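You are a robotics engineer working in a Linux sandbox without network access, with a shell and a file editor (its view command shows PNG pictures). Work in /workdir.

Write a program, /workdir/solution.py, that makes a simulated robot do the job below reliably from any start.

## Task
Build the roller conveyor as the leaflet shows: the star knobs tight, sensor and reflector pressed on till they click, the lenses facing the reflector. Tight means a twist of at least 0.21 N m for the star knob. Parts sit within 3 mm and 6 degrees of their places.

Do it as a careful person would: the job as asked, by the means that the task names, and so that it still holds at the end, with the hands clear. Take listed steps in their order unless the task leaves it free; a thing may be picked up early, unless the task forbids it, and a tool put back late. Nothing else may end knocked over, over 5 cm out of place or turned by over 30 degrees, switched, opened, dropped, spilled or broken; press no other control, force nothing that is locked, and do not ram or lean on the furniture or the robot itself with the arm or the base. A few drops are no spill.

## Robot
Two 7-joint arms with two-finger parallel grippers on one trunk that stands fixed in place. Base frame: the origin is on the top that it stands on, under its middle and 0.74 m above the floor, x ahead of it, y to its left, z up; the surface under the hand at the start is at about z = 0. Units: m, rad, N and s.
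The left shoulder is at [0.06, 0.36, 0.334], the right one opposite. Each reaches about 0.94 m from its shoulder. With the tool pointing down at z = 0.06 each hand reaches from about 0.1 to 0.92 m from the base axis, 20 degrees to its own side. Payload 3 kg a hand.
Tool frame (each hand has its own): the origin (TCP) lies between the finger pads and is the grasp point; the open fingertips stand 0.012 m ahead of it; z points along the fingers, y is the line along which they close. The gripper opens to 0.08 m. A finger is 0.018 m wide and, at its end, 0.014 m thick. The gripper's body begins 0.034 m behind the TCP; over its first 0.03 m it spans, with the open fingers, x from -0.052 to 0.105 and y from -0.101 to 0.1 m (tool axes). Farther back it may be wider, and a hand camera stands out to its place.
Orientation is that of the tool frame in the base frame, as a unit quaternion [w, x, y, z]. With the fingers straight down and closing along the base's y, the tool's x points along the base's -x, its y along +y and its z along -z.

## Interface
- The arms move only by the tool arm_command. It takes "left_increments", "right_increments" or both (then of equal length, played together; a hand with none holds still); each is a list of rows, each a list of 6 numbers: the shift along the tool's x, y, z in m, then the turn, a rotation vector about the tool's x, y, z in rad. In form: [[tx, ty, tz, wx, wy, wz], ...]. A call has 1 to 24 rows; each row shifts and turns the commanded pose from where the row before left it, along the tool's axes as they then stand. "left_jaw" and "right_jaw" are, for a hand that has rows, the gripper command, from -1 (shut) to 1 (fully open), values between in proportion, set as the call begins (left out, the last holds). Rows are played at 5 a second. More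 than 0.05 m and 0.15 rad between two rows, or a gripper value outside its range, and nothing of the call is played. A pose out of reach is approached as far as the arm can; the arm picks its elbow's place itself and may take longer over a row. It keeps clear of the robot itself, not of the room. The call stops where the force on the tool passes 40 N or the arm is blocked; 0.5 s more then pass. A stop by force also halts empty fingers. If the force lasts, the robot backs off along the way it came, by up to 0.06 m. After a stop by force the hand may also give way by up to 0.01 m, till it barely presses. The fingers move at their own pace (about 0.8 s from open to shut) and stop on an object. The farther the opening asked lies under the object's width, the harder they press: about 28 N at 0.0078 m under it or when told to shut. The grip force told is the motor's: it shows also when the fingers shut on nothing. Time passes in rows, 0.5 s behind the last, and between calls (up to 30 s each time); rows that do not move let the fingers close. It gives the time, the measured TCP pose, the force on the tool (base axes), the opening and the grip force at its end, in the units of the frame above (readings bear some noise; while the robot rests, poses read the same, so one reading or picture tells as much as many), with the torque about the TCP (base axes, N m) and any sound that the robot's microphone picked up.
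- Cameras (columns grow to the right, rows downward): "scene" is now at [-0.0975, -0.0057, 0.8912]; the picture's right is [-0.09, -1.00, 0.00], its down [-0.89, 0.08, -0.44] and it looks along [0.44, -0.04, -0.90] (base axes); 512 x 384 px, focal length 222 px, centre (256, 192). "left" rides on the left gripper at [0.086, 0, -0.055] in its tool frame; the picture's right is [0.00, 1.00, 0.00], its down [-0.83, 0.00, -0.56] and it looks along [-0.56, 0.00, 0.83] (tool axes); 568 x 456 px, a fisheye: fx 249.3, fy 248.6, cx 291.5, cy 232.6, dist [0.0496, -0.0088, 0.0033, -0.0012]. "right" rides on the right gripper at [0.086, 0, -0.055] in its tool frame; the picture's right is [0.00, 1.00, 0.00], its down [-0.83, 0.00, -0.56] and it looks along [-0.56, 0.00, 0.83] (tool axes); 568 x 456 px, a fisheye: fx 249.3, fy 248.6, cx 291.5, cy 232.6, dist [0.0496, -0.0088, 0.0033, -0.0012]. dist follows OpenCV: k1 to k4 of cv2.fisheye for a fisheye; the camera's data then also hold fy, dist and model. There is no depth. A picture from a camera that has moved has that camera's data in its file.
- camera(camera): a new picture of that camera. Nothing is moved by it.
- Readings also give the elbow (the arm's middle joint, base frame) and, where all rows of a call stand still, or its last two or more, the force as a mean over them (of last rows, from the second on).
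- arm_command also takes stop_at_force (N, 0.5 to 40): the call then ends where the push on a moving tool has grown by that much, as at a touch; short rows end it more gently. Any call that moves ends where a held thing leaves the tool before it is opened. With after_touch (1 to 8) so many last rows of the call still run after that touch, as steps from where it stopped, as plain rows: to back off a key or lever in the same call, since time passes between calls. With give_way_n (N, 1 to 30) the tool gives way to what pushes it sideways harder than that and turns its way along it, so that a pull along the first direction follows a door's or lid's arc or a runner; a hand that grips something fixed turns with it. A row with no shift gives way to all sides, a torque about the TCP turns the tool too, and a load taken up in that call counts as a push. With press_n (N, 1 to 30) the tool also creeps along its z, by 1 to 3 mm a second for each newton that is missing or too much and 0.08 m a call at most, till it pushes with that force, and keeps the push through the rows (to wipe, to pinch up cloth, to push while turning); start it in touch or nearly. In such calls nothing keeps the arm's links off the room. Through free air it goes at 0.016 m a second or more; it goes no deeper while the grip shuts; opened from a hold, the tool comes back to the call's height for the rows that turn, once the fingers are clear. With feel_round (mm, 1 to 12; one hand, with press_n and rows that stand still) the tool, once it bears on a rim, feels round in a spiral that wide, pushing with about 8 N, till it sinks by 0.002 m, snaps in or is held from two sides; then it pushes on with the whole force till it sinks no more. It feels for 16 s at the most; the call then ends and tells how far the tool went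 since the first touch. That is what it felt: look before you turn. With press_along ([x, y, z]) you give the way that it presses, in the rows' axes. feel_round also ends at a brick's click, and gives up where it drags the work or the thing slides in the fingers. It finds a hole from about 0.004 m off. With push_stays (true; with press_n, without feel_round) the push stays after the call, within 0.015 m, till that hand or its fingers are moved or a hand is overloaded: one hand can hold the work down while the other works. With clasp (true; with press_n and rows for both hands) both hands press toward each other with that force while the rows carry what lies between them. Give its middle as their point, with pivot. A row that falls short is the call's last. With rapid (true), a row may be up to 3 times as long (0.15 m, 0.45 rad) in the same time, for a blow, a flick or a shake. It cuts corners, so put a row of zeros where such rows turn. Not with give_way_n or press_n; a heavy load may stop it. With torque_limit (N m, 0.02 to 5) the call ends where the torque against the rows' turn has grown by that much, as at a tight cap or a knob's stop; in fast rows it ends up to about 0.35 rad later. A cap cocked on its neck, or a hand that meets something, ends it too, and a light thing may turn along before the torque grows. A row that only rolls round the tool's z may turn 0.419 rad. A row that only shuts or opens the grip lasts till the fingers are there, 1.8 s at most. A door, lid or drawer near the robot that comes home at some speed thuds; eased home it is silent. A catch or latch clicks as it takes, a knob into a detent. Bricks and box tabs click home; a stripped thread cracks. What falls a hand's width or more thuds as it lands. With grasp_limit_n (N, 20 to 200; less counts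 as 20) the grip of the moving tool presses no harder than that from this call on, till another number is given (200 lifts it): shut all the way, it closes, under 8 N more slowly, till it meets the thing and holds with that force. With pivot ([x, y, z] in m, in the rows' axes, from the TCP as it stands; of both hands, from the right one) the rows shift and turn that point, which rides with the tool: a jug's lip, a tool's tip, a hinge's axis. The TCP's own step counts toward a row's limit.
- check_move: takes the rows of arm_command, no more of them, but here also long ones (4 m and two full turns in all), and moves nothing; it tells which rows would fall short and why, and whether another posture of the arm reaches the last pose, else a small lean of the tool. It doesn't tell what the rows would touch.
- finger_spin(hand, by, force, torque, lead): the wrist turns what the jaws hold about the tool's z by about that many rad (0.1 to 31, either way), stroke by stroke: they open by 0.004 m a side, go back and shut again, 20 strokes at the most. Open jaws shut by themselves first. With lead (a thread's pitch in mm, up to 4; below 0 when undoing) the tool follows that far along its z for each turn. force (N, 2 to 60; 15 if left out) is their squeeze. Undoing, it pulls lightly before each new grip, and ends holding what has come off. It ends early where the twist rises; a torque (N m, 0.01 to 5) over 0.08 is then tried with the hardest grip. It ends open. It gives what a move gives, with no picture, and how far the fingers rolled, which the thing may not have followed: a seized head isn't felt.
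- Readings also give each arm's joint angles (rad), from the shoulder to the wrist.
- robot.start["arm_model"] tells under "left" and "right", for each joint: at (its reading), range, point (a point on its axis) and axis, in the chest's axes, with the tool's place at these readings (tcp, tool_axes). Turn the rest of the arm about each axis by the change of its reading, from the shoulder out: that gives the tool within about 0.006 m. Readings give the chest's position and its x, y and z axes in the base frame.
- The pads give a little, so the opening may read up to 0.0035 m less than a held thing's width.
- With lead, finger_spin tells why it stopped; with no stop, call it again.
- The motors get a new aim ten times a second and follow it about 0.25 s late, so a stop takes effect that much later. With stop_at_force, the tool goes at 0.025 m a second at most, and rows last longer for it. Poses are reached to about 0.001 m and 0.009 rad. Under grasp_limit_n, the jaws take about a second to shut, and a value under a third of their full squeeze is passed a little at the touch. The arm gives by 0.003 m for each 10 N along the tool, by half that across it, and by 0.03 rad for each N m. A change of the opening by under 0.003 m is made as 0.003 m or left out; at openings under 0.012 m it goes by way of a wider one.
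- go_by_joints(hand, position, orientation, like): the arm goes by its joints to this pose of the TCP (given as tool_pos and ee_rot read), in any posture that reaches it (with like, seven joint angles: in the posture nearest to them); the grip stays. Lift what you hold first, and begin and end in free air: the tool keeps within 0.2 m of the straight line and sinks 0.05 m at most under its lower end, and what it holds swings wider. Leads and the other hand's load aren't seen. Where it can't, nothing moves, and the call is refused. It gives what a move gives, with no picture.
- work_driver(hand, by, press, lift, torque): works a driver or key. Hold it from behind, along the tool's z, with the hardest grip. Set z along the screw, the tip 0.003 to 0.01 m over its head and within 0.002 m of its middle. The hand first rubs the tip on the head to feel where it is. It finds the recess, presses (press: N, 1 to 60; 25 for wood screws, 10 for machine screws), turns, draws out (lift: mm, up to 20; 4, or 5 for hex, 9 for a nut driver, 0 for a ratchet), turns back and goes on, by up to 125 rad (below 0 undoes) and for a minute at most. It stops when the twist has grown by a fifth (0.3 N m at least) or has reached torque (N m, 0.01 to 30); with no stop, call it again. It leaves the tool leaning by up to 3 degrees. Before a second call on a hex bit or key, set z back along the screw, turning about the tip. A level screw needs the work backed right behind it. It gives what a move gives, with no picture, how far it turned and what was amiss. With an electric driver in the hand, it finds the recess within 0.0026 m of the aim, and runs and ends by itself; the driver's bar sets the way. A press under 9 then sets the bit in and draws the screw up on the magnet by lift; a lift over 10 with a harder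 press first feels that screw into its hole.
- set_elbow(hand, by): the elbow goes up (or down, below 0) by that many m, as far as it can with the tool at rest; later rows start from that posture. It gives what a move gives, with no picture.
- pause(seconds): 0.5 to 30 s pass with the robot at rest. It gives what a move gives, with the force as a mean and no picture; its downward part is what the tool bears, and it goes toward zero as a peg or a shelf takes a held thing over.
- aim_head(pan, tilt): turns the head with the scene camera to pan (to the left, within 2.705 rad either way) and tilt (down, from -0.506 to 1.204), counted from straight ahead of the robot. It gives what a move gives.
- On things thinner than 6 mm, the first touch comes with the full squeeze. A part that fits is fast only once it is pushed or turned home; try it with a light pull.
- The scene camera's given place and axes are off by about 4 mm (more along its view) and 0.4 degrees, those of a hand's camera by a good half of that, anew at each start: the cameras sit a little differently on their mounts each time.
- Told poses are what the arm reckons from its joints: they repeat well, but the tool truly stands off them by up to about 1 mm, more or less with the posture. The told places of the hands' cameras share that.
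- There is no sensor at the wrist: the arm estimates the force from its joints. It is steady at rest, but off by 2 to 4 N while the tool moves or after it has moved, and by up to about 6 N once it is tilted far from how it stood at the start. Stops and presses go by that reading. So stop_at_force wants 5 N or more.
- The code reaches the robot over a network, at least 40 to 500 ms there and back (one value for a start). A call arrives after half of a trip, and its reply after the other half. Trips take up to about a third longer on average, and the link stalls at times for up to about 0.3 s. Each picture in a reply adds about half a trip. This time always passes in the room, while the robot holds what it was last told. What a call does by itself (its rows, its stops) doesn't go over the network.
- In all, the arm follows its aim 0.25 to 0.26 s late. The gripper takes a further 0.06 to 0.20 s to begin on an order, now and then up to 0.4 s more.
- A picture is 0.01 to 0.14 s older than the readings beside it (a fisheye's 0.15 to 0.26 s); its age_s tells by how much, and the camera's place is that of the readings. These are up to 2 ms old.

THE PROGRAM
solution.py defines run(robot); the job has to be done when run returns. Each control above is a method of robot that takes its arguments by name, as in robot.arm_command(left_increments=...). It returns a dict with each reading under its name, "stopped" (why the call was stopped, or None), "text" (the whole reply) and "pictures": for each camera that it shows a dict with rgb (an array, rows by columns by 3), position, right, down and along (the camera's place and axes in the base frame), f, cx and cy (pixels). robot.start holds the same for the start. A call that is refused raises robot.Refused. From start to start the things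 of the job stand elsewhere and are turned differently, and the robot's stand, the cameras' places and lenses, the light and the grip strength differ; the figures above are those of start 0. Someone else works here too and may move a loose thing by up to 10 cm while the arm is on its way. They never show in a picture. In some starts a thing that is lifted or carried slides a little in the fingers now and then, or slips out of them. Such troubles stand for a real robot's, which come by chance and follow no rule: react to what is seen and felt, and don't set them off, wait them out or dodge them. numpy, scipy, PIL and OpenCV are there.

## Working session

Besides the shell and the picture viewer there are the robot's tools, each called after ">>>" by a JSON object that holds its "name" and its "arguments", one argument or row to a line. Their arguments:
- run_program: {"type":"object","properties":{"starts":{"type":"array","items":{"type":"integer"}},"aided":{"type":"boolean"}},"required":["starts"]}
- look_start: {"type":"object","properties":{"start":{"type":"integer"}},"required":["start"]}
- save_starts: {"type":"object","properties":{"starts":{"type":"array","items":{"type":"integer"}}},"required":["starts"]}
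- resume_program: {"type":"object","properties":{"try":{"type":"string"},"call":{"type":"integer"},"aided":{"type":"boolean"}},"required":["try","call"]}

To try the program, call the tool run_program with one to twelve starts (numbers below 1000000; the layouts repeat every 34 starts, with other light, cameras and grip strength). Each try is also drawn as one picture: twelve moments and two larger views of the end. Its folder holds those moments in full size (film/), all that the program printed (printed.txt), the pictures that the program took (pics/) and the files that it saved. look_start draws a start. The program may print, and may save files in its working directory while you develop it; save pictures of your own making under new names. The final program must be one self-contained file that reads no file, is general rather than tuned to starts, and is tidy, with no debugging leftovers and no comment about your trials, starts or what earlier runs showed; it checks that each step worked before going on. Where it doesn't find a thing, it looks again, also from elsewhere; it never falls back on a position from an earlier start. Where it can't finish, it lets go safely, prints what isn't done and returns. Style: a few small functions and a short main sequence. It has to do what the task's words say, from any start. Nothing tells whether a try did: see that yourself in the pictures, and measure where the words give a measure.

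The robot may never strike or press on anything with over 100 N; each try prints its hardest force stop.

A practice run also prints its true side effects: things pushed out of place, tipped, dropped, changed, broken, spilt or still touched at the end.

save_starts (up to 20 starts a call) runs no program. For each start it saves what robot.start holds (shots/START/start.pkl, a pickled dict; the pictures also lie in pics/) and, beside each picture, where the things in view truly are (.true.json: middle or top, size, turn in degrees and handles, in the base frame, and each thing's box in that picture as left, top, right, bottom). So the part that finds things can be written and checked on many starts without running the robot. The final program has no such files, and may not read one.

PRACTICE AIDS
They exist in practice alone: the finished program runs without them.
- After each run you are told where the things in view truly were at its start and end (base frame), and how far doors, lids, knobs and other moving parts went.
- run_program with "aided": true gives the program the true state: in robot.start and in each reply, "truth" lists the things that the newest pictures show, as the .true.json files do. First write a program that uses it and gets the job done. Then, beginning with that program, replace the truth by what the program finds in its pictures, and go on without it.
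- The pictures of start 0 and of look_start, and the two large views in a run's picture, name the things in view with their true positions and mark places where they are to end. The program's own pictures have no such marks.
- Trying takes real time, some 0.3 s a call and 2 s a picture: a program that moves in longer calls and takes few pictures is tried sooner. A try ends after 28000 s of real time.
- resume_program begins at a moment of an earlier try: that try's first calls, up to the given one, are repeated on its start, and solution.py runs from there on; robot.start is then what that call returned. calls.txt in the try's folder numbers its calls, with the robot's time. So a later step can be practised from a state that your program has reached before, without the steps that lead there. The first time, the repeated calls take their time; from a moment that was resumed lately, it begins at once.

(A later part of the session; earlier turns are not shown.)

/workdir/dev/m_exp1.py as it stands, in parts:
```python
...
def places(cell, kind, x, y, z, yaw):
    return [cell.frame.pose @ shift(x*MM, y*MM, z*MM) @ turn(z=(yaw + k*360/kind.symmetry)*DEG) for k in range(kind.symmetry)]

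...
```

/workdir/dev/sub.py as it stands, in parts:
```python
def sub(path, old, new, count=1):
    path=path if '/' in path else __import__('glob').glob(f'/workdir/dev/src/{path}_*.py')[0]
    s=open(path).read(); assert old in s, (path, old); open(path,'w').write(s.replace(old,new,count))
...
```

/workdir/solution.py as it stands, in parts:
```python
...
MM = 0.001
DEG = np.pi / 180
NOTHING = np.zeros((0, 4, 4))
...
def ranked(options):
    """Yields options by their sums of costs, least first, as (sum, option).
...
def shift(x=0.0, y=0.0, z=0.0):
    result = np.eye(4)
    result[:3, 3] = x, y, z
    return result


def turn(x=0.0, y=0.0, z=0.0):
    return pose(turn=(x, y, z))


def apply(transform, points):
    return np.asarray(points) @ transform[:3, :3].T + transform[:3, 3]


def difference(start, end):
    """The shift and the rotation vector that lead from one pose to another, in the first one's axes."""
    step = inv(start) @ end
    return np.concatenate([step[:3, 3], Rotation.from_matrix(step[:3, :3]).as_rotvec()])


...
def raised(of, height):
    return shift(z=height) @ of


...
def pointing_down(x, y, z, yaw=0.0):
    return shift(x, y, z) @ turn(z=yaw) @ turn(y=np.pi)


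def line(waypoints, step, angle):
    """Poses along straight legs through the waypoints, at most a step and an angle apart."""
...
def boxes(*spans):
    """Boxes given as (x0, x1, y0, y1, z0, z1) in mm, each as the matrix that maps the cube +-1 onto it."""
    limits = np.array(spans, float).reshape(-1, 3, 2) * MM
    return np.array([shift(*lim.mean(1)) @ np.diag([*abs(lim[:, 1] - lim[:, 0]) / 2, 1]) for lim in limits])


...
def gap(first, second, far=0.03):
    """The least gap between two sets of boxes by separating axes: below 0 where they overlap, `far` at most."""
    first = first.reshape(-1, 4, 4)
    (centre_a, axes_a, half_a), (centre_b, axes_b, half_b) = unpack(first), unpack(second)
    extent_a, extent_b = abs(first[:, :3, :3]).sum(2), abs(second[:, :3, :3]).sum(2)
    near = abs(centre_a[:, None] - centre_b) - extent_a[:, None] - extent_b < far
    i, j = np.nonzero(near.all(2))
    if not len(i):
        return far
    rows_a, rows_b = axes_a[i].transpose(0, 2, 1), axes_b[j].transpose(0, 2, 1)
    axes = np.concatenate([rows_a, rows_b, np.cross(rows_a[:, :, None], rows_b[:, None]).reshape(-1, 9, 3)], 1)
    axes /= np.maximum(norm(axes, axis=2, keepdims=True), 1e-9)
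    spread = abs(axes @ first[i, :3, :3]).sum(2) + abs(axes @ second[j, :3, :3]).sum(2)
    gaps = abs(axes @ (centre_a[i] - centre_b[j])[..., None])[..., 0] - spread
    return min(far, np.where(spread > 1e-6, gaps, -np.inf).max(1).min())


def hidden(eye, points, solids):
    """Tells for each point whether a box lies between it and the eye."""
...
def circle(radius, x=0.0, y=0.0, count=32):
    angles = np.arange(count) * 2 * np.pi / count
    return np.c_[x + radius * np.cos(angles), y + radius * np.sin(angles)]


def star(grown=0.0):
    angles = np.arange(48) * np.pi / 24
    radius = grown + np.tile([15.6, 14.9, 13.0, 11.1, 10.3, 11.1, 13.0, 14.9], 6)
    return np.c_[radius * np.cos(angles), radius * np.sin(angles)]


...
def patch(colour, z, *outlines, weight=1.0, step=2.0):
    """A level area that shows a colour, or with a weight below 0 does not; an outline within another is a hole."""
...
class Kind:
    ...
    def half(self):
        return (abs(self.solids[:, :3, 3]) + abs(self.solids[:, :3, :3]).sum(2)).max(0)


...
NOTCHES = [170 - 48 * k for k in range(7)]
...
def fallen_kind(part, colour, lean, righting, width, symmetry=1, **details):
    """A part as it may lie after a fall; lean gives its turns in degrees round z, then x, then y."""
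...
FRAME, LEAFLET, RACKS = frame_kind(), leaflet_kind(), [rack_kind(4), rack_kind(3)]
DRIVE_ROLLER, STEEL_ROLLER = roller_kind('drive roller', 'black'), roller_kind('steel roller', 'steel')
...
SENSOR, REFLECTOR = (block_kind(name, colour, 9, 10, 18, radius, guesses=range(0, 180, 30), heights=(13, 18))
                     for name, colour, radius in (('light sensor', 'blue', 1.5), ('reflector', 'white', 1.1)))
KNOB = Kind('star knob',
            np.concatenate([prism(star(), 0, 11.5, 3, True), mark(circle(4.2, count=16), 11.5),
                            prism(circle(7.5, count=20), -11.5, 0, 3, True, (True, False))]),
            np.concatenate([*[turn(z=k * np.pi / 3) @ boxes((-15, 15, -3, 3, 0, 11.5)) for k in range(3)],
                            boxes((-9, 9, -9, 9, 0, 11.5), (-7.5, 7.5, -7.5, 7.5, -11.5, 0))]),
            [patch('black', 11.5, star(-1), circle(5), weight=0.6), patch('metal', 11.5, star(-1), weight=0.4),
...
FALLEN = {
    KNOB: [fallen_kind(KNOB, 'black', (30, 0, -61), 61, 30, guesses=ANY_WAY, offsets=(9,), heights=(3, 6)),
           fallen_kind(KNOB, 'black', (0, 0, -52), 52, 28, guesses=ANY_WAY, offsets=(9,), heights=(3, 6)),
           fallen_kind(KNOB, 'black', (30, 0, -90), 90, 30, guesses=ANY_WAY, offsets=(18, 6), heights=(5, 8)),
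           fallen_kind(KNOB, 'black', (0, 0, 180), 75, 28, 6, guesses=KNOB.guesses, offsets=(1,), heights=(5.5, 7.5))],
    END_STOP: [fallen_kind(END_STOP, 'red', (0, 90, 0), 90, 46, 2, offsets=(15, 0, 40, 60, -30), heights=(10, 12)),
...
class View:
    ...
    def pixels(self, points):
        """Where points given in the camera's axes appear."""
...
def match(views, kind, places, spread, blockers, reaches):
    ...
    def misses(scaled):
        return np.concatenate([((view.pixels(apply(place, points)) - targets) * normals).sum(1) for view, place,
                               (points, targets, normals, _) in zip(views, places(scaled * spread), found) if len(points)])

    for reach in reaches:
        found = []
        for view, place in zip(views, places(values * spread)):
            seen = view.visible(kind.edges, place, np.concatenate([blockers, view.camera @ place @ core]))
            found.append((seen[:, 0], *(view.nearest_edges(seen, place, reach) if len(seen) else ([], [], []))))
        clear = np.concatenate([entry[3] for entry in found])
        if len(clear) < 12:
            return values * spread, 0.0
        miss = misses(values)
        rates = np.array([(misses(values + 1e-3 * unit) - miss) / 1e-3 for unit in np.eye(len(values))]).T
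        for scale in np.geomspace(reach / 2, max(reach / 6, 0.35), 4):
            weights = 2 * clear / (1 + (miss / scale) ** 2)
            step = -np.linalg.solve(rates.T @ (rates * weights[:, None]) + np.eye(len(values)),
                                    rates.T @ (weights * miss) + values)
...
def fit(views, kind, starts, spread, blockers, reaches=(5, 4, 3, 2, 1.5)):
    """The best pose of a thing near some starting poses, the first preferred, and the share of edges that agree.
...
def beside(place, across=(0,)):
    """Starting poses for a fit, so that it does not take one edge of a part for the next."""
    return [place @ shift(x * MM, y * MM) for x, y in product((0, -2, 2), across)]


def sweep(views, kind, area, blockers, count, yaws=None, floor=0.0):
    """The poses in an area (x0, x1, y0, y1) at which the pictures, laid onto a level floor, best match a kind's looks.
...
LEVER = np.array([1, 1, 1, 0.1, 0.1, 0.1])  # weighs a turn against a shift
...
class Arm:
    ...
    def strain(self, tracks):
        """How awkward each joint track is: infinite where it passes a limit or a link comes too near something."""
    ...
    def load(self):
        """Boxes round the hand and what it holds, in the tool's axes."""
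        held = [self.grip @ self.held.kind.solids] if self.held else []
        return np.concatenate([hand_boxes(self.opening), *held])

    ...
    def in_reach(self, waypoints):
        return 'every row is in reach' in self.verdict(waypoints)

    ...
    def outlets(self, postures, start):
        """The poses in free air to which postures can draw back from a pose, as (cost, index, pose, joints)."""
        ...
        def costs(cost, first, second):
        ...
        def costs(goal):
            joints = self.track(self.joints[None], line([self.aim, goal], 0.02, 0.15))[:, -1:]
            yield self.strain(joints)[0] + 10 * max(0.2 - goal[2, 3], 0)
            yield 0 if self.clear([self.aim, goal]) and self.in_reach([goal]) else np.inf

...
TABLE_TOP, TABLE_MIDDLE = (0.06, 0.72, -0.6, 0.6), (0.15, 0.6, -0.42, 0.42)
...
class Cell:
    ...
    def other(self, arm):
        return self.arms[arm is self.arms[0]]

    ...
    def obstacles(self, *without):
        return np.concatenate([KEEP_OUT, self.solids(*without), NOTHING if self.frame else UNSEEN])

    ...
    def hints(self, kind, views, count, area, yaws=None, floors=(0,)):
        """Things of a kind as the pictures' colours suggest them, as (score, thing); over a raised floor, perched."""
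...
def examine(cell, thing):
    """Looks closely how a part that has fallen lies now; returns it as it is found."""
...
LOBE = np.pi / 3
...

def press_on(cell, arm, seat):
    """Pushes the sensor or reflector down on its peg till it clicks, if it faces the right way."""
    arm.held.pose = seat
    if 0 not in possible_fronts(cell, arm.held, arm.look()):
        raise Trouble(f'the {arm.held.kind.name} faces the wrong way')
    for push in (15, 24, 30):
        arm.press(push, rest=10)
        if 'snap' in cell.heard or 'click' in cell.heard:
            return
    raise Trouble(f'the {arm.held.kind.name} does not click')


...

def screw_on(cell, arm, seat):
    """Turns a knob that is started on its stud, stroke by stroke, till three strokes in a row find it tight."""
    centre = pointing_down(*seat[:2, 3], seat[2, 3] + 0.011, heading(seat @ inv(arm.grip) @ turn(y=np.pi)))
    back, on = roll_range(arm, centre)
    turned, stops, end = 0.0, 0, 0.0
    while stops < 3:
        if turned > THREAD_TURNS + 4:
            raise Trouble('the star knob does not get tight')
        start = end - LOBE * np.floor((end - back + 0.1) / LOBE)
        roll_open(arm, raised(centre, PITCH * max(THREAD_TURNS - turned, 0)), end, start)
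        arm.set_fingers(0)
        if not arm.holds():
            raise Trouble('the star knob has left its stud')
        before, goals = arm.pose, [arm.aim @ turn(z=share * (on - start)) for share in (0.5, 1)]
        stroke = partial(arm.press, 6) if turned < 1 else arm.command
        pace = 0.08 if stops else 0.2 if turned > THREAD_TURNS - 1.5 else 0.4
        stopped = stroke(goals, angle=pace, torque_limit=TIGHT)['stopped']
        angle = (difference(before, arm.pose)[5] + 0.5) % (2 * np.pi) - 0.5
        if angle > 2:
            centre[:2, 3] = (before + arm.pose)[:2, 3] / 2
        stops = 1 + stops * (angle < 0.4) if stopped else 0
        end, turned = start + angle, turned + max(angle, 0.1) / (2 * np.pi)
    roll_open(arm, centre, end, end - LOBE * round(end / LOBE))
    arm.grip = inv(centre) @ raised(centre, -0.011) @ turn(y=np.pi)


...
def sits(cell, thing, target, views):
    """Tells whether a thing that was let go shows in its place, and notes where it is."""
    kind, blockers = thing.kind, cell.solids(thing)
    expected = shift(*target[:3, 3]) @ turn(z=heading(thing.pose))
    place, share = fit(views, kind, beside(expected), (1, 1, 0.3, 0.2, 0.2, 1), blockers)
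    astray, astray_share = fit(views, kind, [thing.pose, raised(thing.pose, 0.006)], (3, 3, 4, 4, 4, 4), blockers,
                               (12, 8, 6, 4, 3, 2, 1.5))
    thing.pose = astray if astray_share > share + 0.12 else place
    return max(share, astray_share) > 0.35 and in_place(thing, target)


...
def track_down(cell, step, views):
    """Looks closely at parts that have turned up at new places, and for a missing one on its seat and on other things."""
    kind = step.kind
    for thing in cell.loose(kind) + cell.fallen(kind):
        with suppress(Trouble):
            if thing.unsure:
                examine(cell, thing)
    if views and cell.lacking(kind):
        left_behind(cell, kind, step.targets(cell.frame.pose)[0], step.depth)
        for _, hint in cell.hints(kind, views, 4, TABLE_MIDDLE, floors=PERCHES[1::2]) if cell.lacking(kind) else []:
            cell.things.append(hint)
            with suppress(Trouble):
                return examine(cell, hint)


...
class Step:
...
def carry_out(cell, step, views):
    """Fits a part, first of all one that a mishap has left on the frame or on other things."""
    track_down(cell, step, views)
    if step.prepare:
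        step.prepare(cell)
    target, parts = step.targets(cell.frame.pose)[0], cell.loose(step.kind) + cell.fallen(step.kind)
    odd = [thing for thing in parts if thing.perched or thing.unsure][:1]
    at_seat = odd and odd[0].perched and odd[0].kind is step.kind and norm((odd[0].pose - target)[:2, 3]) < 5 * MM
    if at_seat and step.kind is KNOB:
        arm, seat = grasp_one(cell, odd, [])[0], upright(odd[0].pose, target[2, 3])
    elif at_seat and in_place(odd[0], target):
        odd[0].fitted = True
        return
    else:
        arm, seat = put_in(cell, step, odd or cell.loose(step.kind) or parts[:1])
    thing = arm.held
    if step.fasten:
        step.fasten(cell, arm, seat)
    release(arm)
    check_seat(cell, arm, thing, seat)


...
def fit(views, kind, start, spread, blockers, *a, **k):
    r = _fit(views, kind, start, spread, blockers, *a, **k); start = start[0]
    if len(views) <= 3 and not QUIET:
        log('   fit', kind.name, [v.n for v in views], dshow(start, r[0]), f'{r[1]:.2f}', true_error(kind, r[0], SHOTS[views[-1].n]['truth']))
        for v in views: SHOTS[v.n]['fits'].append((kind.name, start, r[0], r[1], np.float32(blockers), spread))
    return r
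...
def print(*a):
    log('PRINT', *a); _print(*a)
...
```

```bash
cd /workdir; cat dev/sub.py; awk 'length>120 {print FILENAME": "FNR": "$0}' dev/src/*.py | sed 's/dev.src.//'
```

```text
def sub(path, old, new, count=1):
    path=path if '/' in path else __import__('glob').glob(f'/workdir/dev/src/{path}_*.py')[0]
    s=open(path).read(); assert old in s, (path, old); open(path,'w').write(s.replace(old,new,count))
def between(path, start, end, new):
    path=path if '/' in path else __import__('glob').glob(f'/workdir/dev/src/{path}_*.py')[0]
    s=open(path).read(); a=s.index(start); b=s.index(end,a+1) if end else len(s); open(path,'w').write(s[:a]+new+s[b:])
2_parts.py: 160:     solids = boxes(*[(-x, x, -y, y, -z, z) for x, y, z in ((61, 12.5, 7), (61, 7, 12.5), (61, 10.3, 10.3), (74, 3.3, 3.3))])
2_parts.py: 199:              patch('wood', 11.5, circle(24), star(3), weight=-0.5), patch('table', 11.5, circle(24), star(3), weight=0.3)],
2_parts.py: 209:     **{part: [fallen_kind(part, colour, (twist, 0, -90), 90, width, guesses=range(0, 180, 30), offsets=(13, 0), heights=(8, 11))
3_vision.py: 116:                                (points, targets, normals, _) in zip(views, places(scaled * spread), found) if len(points)])
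4_arm.py: 160:         return gap(poses[:, None] @ self.load(), np.concatenate([self.cell.obstacles(self.held), self.cell.other(self).solids]))
4_arm.py: 177:             self.aim, self.agreed = min(line(poses, 0.0003, 0.005), key=lambda on: norm(difference(on, self.pose) * LEVER)), 2
4_arm.py: 193:         """A move through free air that has to arrive; if it ends a little short without a touch, the rest is done slowly."""
4_arm.py: 224:         """Goes by a way to the start of a path, if it is clear and the arm can do both, under a strain, and get away."""
4_arm.py: 229:         if not (self.strain(tracks)[0] < limit and any(self.outlets(lead[:, -1], path[0])) and self.in_reach([*way, *path])):
5_cell.py: 96:         return sorted((hint for hint in found if hint[0] > (0.5 if hint[1].perched else 0.7)), key=lambda hint: -hint[0])[:count]
5_cell.py: 119:             hints += self.hints(kind, views, 2 * count + 4, area, yaws) + self.hints(kind, views, 3, area, yaws, perches)
5_cell.py: 198:             starts = [start @ turn(z=yaw) for start, _ in sweep(views, FRAME, TABLE_TOP, NOTHING, 2) for yaw in (0, np.pi)]
6_take.py: 31:         square = pointing_down(-offset * MM, 0, height * MM) @ turn(y=pitch * DEG) @ shift(z=-4 * MM * (abs(pitch) > 30))
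6_take.py: 122:         yield 0.5 * hidden((raised(tool, 0.03) @ arm.mount)[:3, 3], raised(thing.pose, kind.half[2])[None, :3, 3], around[thing])[0]
6_take.py: 148:               shift(*point) @ turn(z=bearing) @ shift(slant * distance, 0, distance) @ pointing_down(0, 0, 0, np.pi + aside)
6_take.py: 151:     for _, (arm, tool) in islice(ranked(((arm, tool), costs(arm, cost, tool)) for cost, tool in tools for arm in cell.arms), 2):
6_take.py: 177:     kinds, area = [part, *FALLEN.get(part, [])], np.repeat(point[:2], 2) + np.array([-1, 1, -1, 1]) * (0.03 + part.half.max())
6_take.py: 194:     """Tells by the dark socket in its foot whether a sensor or reflector is noted end over end; None if no end shows."""
6_take.py: 381:     """Brings one of the things to a height over one of the targets, if need be with a new grip; returns arm and target."""
7_fit.py: 64:         return room > 3 * MM and arm.strain(joints)[0] < np.inf and np.minimum(joints - arm.low, arm.high - joints)[0, -1, 6] > 0.1
7_fit.py: 146:     """Looks closely at parts that have turned up at new places, and for a missing one on its seat and on other things."""
8_main.py: 21:     *[Step(f'steel roller {k}', STEEL_ROLLER, (0, NOTCHES[k], -8.5, 0), 0.012, prepare=clear_frame) for k in range(1, 7)],
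```

```bash
cd /workdir; cat > /tmp/e1.py <<'E'
from sub import *
sub('2','''    solids = boxes(*[(-x, x, -y, y, -z, z) for x, y, z in ((61, 12.5, 7), (61, 7, 12.5), (61, 10.3, 10.3), (74, 3.3, 3.3))])
''','''    halves = (61, 12.5, 7), (61, 7, 12.5), (61, 10.3, 10.3), (74, 3.3, 3.3)
    solids = boxes(*[(-x, x, -y, y, -z, z) for x, y, z in halves])
''')
sub('2','''             patch('wood', 11.5, circle(24), star(3), weight=-0.5), patch('table', 11.5, circle(24), star(3), weight=0.3)],
''','''             patch('wood', 11.5, circle(24), star(3), weight=-0.5),
             patch('table', 11.5, circle(24), star(3), weight=0.3)],
''')
sub('2','''    **{part: [fallen_kind(part, colour, (twist, 0, -90), 90, width, guesses=range(0, 180, 30), offsets=(13, 0), heights=(8, 11))
              for twist, width in ((0, 20), (90, 18))] for part, colour in ((SENSOR, 'blue'), (REFLECTOR, 'pale'))}}
''','''    **{part: [fallen_kind(part, colour, (twist, 0, -90), 90, width, guesses=part.guesses, offsets=(13, 0),
                          heights=(8, 11)) for twist, width in ((0, 20), (90, 18))]
       for part, colour in ((SENSOR, 'blue'), (REFLECTOR, 'pale'))}}
''')
sub('3','''        return np.concatenate([((view.pixels(apply(place, points)) - targets) * normals).sum(1) for view, place,
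                               (points, targets, normals, _) in zip(views, places(scaled * spread), found) if len(points)])
''','''        sights = zip(views, places(scaled * spread), found)
        return np.concatenate([((view.pixels(apply(place, points)) - targets) * normals).sum(1)
                               for view, place, (points, targets, normals, _) in sights if len(points)])
''')
sub('3',"clear = np.concatenate([entry[3] for entry in found])","clear = np.concatenate([[], *[entry[3] for entry in found]])")
sub('4','''        return gap(poses[:, None] @ self.load(), np.concatenate([self.cell.obstacles(self.held), self.cell.other(self).solids]))
''','''        obstacles = np.concatenate([self.cell.obstacles(self.held), self.cell.other(self).solids])
        return gap(poses[:, None] @ self.load(), obstacles)
''')
sub('4','''            self.aim, self.agreed = min(line(poses, 0.0003, 0.005), key=lambda on: norm(difference(on, self.pose) * LEVER)), 2
''','''            self.aim = min(line(poses, 0.0003, 0.005), key=lambda on: norm(difference(on, self.pose) * LEVER))
            self.agreed = 2
''')
sub('4','"""A move through free air that has to arrive; if it ends a little short without a touch, the rest is done slowly."""','"""A move through free air that has to arrive; if it falls a little short untouched, it ends slowly."""')
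sub('4','"""Goes by a way to the start of a path, if it is clear and the arm can do both, under a strain, and get away."""','"""Goes by a clear way to the start of a path, if the arm can do both within a strain and get away again."""')
sub('4','''        if not (self.strain(tracks)[0] < limit and any(self.outlets(lead[:, -1], path[0])) and self.in_reach([*way, *path])):
            return False
''','''        easy = self.strain(tracks)[0] < limit and any(self.outlets(lead[:, -1], path[0]))
        if not (easy and self.in_reach([*way, *path])):
            return False
''')
sub('5','''        return sorted((hint for hint in found if hint[0] > (0.5 if hint[1].perched else 0.7)), key=lambda hint: -hint[0])[:count]
''','''        likely = [(score, thing) for score, thing in found if score > (0.5 if thing.perched else 0.7)]
        return sorted(likely, key=lambda hint: -hint[0])[:count]
''')
sub('5','''            hints += self.hints(kind, views, 2 * count + 4, area, yaws) + self.hints(kind, views, 3, area, yaws, perches)
''','''            hints += self.hints(kind, views, 2 * count + 4, area, yaws)
            hints += self.hints(kind, views, 3, area, yaws, perches)
''')
sub('5','''            starts = [start @ turn(z=yaw) for start, _ in sweep(views, FRAME, TABLE_TOP, NOTHING, 2) for yaw in (0, np.pi)]
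''','''            hints = sweep(views, FRAME, TABLE_TOP, NOTHING, 2)
            starts = [start @ turn(z=yaw) for start, _ in hints for yaw in (0, np.pi)]
''')
sub('6','''        square = pointing_down(-offset * MM, 0, height * MM) @ turn(y=pitch * DEG) @ shift(z=-4 * MM * (abs(pitch) > 30))
''','''        back = 4 * MM * (abs(pitch) > 30)
        square = pointing_down(-offset * MM, 0, height * MM) @ turn(y=pitch * DEG) @ shift(z=-back)
''')
sub('6','''        yield 0.5 * hidden((raised(tool, 0.03) @ arm.mount)[:3, 3], raised(thing.pose, kind.half[2])[None, :3, 3], around[thing])[0]
''','''        eye, top = (raised(tool, 0.03) @ arm.mount)[:3, 3], raised(thing.pose, kind.half[2])[:3, 3]
        yield 0.5 * hidden(eye, top[None], around[thing])[0]
''')
sub('6','''              shift(*point) @ turn(z=bearing) @ shift(slant * distance, 0, distance) @ pointing_down(0, 0, 0, np.pi + aside)
              @ turn(y=pitch) @ shift(-0.086, 0, 0.055))
''','''              shift(*point) @ turn(z=bearing) @ pointing_down(slant * distance, 0, distance, np.pi + aside)
              @ turn(y=pitch) @ shift(-0.086, 0, 0.055))
''')
sub('6','''    for _, (arm, tool) in islice(ranked(((arm, tool), costs(arm, cost, tool)) for cost, tool in tools for arm in cell.arms), 2):
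''','''    options = ranked(((arm, tool), costs(arm, cost, tool)) for cost, tool in tools for arm in cell.arms)
    for _, (arm, tool) in islice(options, 2):
''')
sub('6','''    kinds, area = [part, *FALLEN.get(part, [])], np.repeat(point[:2], 2) + np.array([-1, 1, -1, 1]) * (0.03 + part.half.max())
''','''    kinds = [part, *FALLEN.get(part, [])]
    area = np.repeat(point[:2], 2) + np.array([-1, 1, -1, 1]) * (0.03 + part.half.max())
''')
sub('6','"""Tells by the dark socket in its foot whether a sensor or reflector is noted end over end; None if no end shows."""','"""Tells by the dark socket in its foot whether a sensor or reflector is end over end; None if no end shows."""')
sub('6','"""Brings one of the things to a height over one of the targets, if need be with a new grip; returns arm and target."""','"""Brings one of the things to a height over a target, if need be with a new grip; returns arm and target."""')
sub('7','''        return room > 3 * MM and arm.strain(joints)[0] < np.inf and np.minimum(joints - arm.low, arm.high - joints)[0, -1, 6] > 0.1
''','''        spare = np.minimum(joints - arm.low, arm.high - joints)[0, -1, 6]
        return room > 3 * MM and spare > 0.1 and arm.strain(joints)[0] < np.inf
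''')
sub('7','"""Looks closely at parts that have turned up at new places, and for a missing one on its seat and on other things."""','"""Looks closely at parts that turned up at new places, and for a missing one on its seat and on other things."""')
sub('7','''            with suppress(Trouble):
                return examine(cell, hint)
''','''            with suppress(Trouble):
                examine(cell, hint)
                break
''')
sub('7','''    place, share = fit(views, kind, beside(expected), (1, 1, 0.3, 0.2, 0.2, 1), blockers)
''','''    spun = [expected @ turn(z=LOBE * k / 6) for k in range(1, 6) if kind is KNOB]
    place, share = fit(views, kind, beside(expected) + spun, (1, 1, 0.3, 0.2, 0.2, 1), blockers)
''')
sub('8','''    *[Step(f'steel roller {k}', STEEL_ROLLER, (0, NOTCHES[k], -8.5, 0), 0.012, prepare=clear_frame) for k in range(1, 7)],
''','''    *[Step(f'steel roller {k}', STEEL_ROLLER, (0, NOTCHES[k], -8.5, 0), 0.012, prepare=clear_frame)
      for k in range(1, 7)],
''')
E
PYTHONPATH=dev:$PYTHONPATH python3 /tmp/e1.py; awk 'length>120 {print FILENAME": "FNR": "$0}' dev/src/*.py; dev/build.sh; python3 -m pyflakes solution.py 2>&1 | head; cat > /tmp/un.py <<'E'
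import ast,re
s=open('/workdir/solution.py').read(); t=ast.parse(s)
names=set()
for n in ast.walk(t):
    if isinstance(n,(ast.FunctionDef,ast.ClassDef)): names.add(n.name)
    elif isinstance(n,ast.Name) and isinstance(n.ctx,ast.Store): names.add(n.id)
    elif isinstance(n,ast.alias): names.add(n.asname or n.name)
    elif isinstance(n,ast.Attribute) and isinstance(n.ctx,ast.Store): names.add(n.attr)
    elif isinstance(n,ast.arg): names.add(n.arg)
print([n for n in sorted(names) if len(re.findall(r'\b'+n+r'\b',s))<2])
for f in ast.walk(t):
    if isinstance(f,ast.FunctionDef):
        loads={n.id for n in ast.walk(f) if isinstance(n,ast.Name) and isinstance(n.ctx,ast.Load)}
        st={n.id for n in ast.walk(f) if isinstance(n,ast.Name) and isinstance(n.ctx,ast.Store)}|{a.arg for a in f.args.args}
        u=st-loads-{'_','self'}
        if u: print(f.name,u)
        if f.end_lineno-f.lineno>30: print('long',f.name,f.end_lineno-f.lineno)
E
python3 /tmp/un.py; cat dev/build.sh
```

```text
1833 solution.py
python3.13: No module named pyflakes
['half_a', 'half_b']
gap {'half_a', 'half_b'}
long choose 33
screw_on {'cell'}
#!/bin/bash
# usage: build.sh [extra files...]
cd /workdir; cat dev/src/[1-9]_*.py "$@" > solution.py; python3 -m py_compile solution.py && wc -l solution.py
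```

```bash
cd /workdir; cat > /tmp/e2.py <<'E'
from sub import *
sub('1',"(centre_a, axes_a, half_a), (centre_b, axes_b, half_b) =","(centre_a, axes_a, _), (centre_b, axes_b, _) =")
sub('7','''def press_on(cell, arm, seat):
    """Pushes the sensor or reflector down on its peg till it clicks, if it faces the right way."""
    arm.held.pose = seat
''','''def press_on(arm, seat):
    """Pushes the sensor or reflector down on its peg till it clicks, if it faces the right way."""
    cell, arm.held.pose = arm.cell, seat
''')
sub('7',"def screw_on(cell, arm, seat):","def screw_on(arm, seat):")
sub('8',"step.fasten(cell, arm, seat)","step.fasten(arm, seat)")
E
PYTHONPATH=dev:$PYTHONPATH python3 /tmp/e2.py; grep -n "press_on\|screw_on" dev/src/*.py dev/debug.py dev/dry.py; dev/build.sh; python3 /tmp/un.py; grep -n -i "start [0-9]\|trial\|debug\|open(\|pickle\|TODO" solution.py; OMP_NUM_THREADS=1 timeout 500 python3 dev/dry.py - 3 2>&1 | tail -5; dev/build.sh; md5sum solution.py
```

```text
dev/src/7_fit.py:46:def press_on(arm, seat):
dev/src/7_fit.py:83:def screw_on(arm, seat):
dev/src/8_main.py:14:        ways = 1 if self.fasten is press_on else self.kind.symmetry
dev/src/8_main.py:25:    *[Step(f'star knob {k + 1}', KNOB, (x, y, 27.5, 0), 0.012, 0.0069, screw_on, free_knobs)
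dev/src/8_main.py:27:    Step('light sensor', SENSOR, (RAIL_MIDDLE, PEG, 18, 180), 0.011, 0.008, press_on),
dev/src/8_main.py:28:    Step('reflector', REFLECTOR, (-RAIL_MIDDLE, PEG, 18, 0), 0.011, 0.008, press_on),
1833 solution.py
[]
long choose 33
1608:def roll_open(arm, centre, start, end):
1625:        roll_open(arm, raised(centre, PITCH * max(THREAD_TURNS - turned, 0)), end, start)
1638:    roll_open(arm, centre, end, end - LOBE * round(end / LOBE))
3 ok sim708s real98s calls345 push0 knob[195 333] r yaw153 tilt[  0 -30] off[ 0. 10.] slide[0 0] room6.6 22s | setdown[ 410 -390]
1833 solution.py
3c2007b55172d50ede8077288e315ce4  solution.py
```

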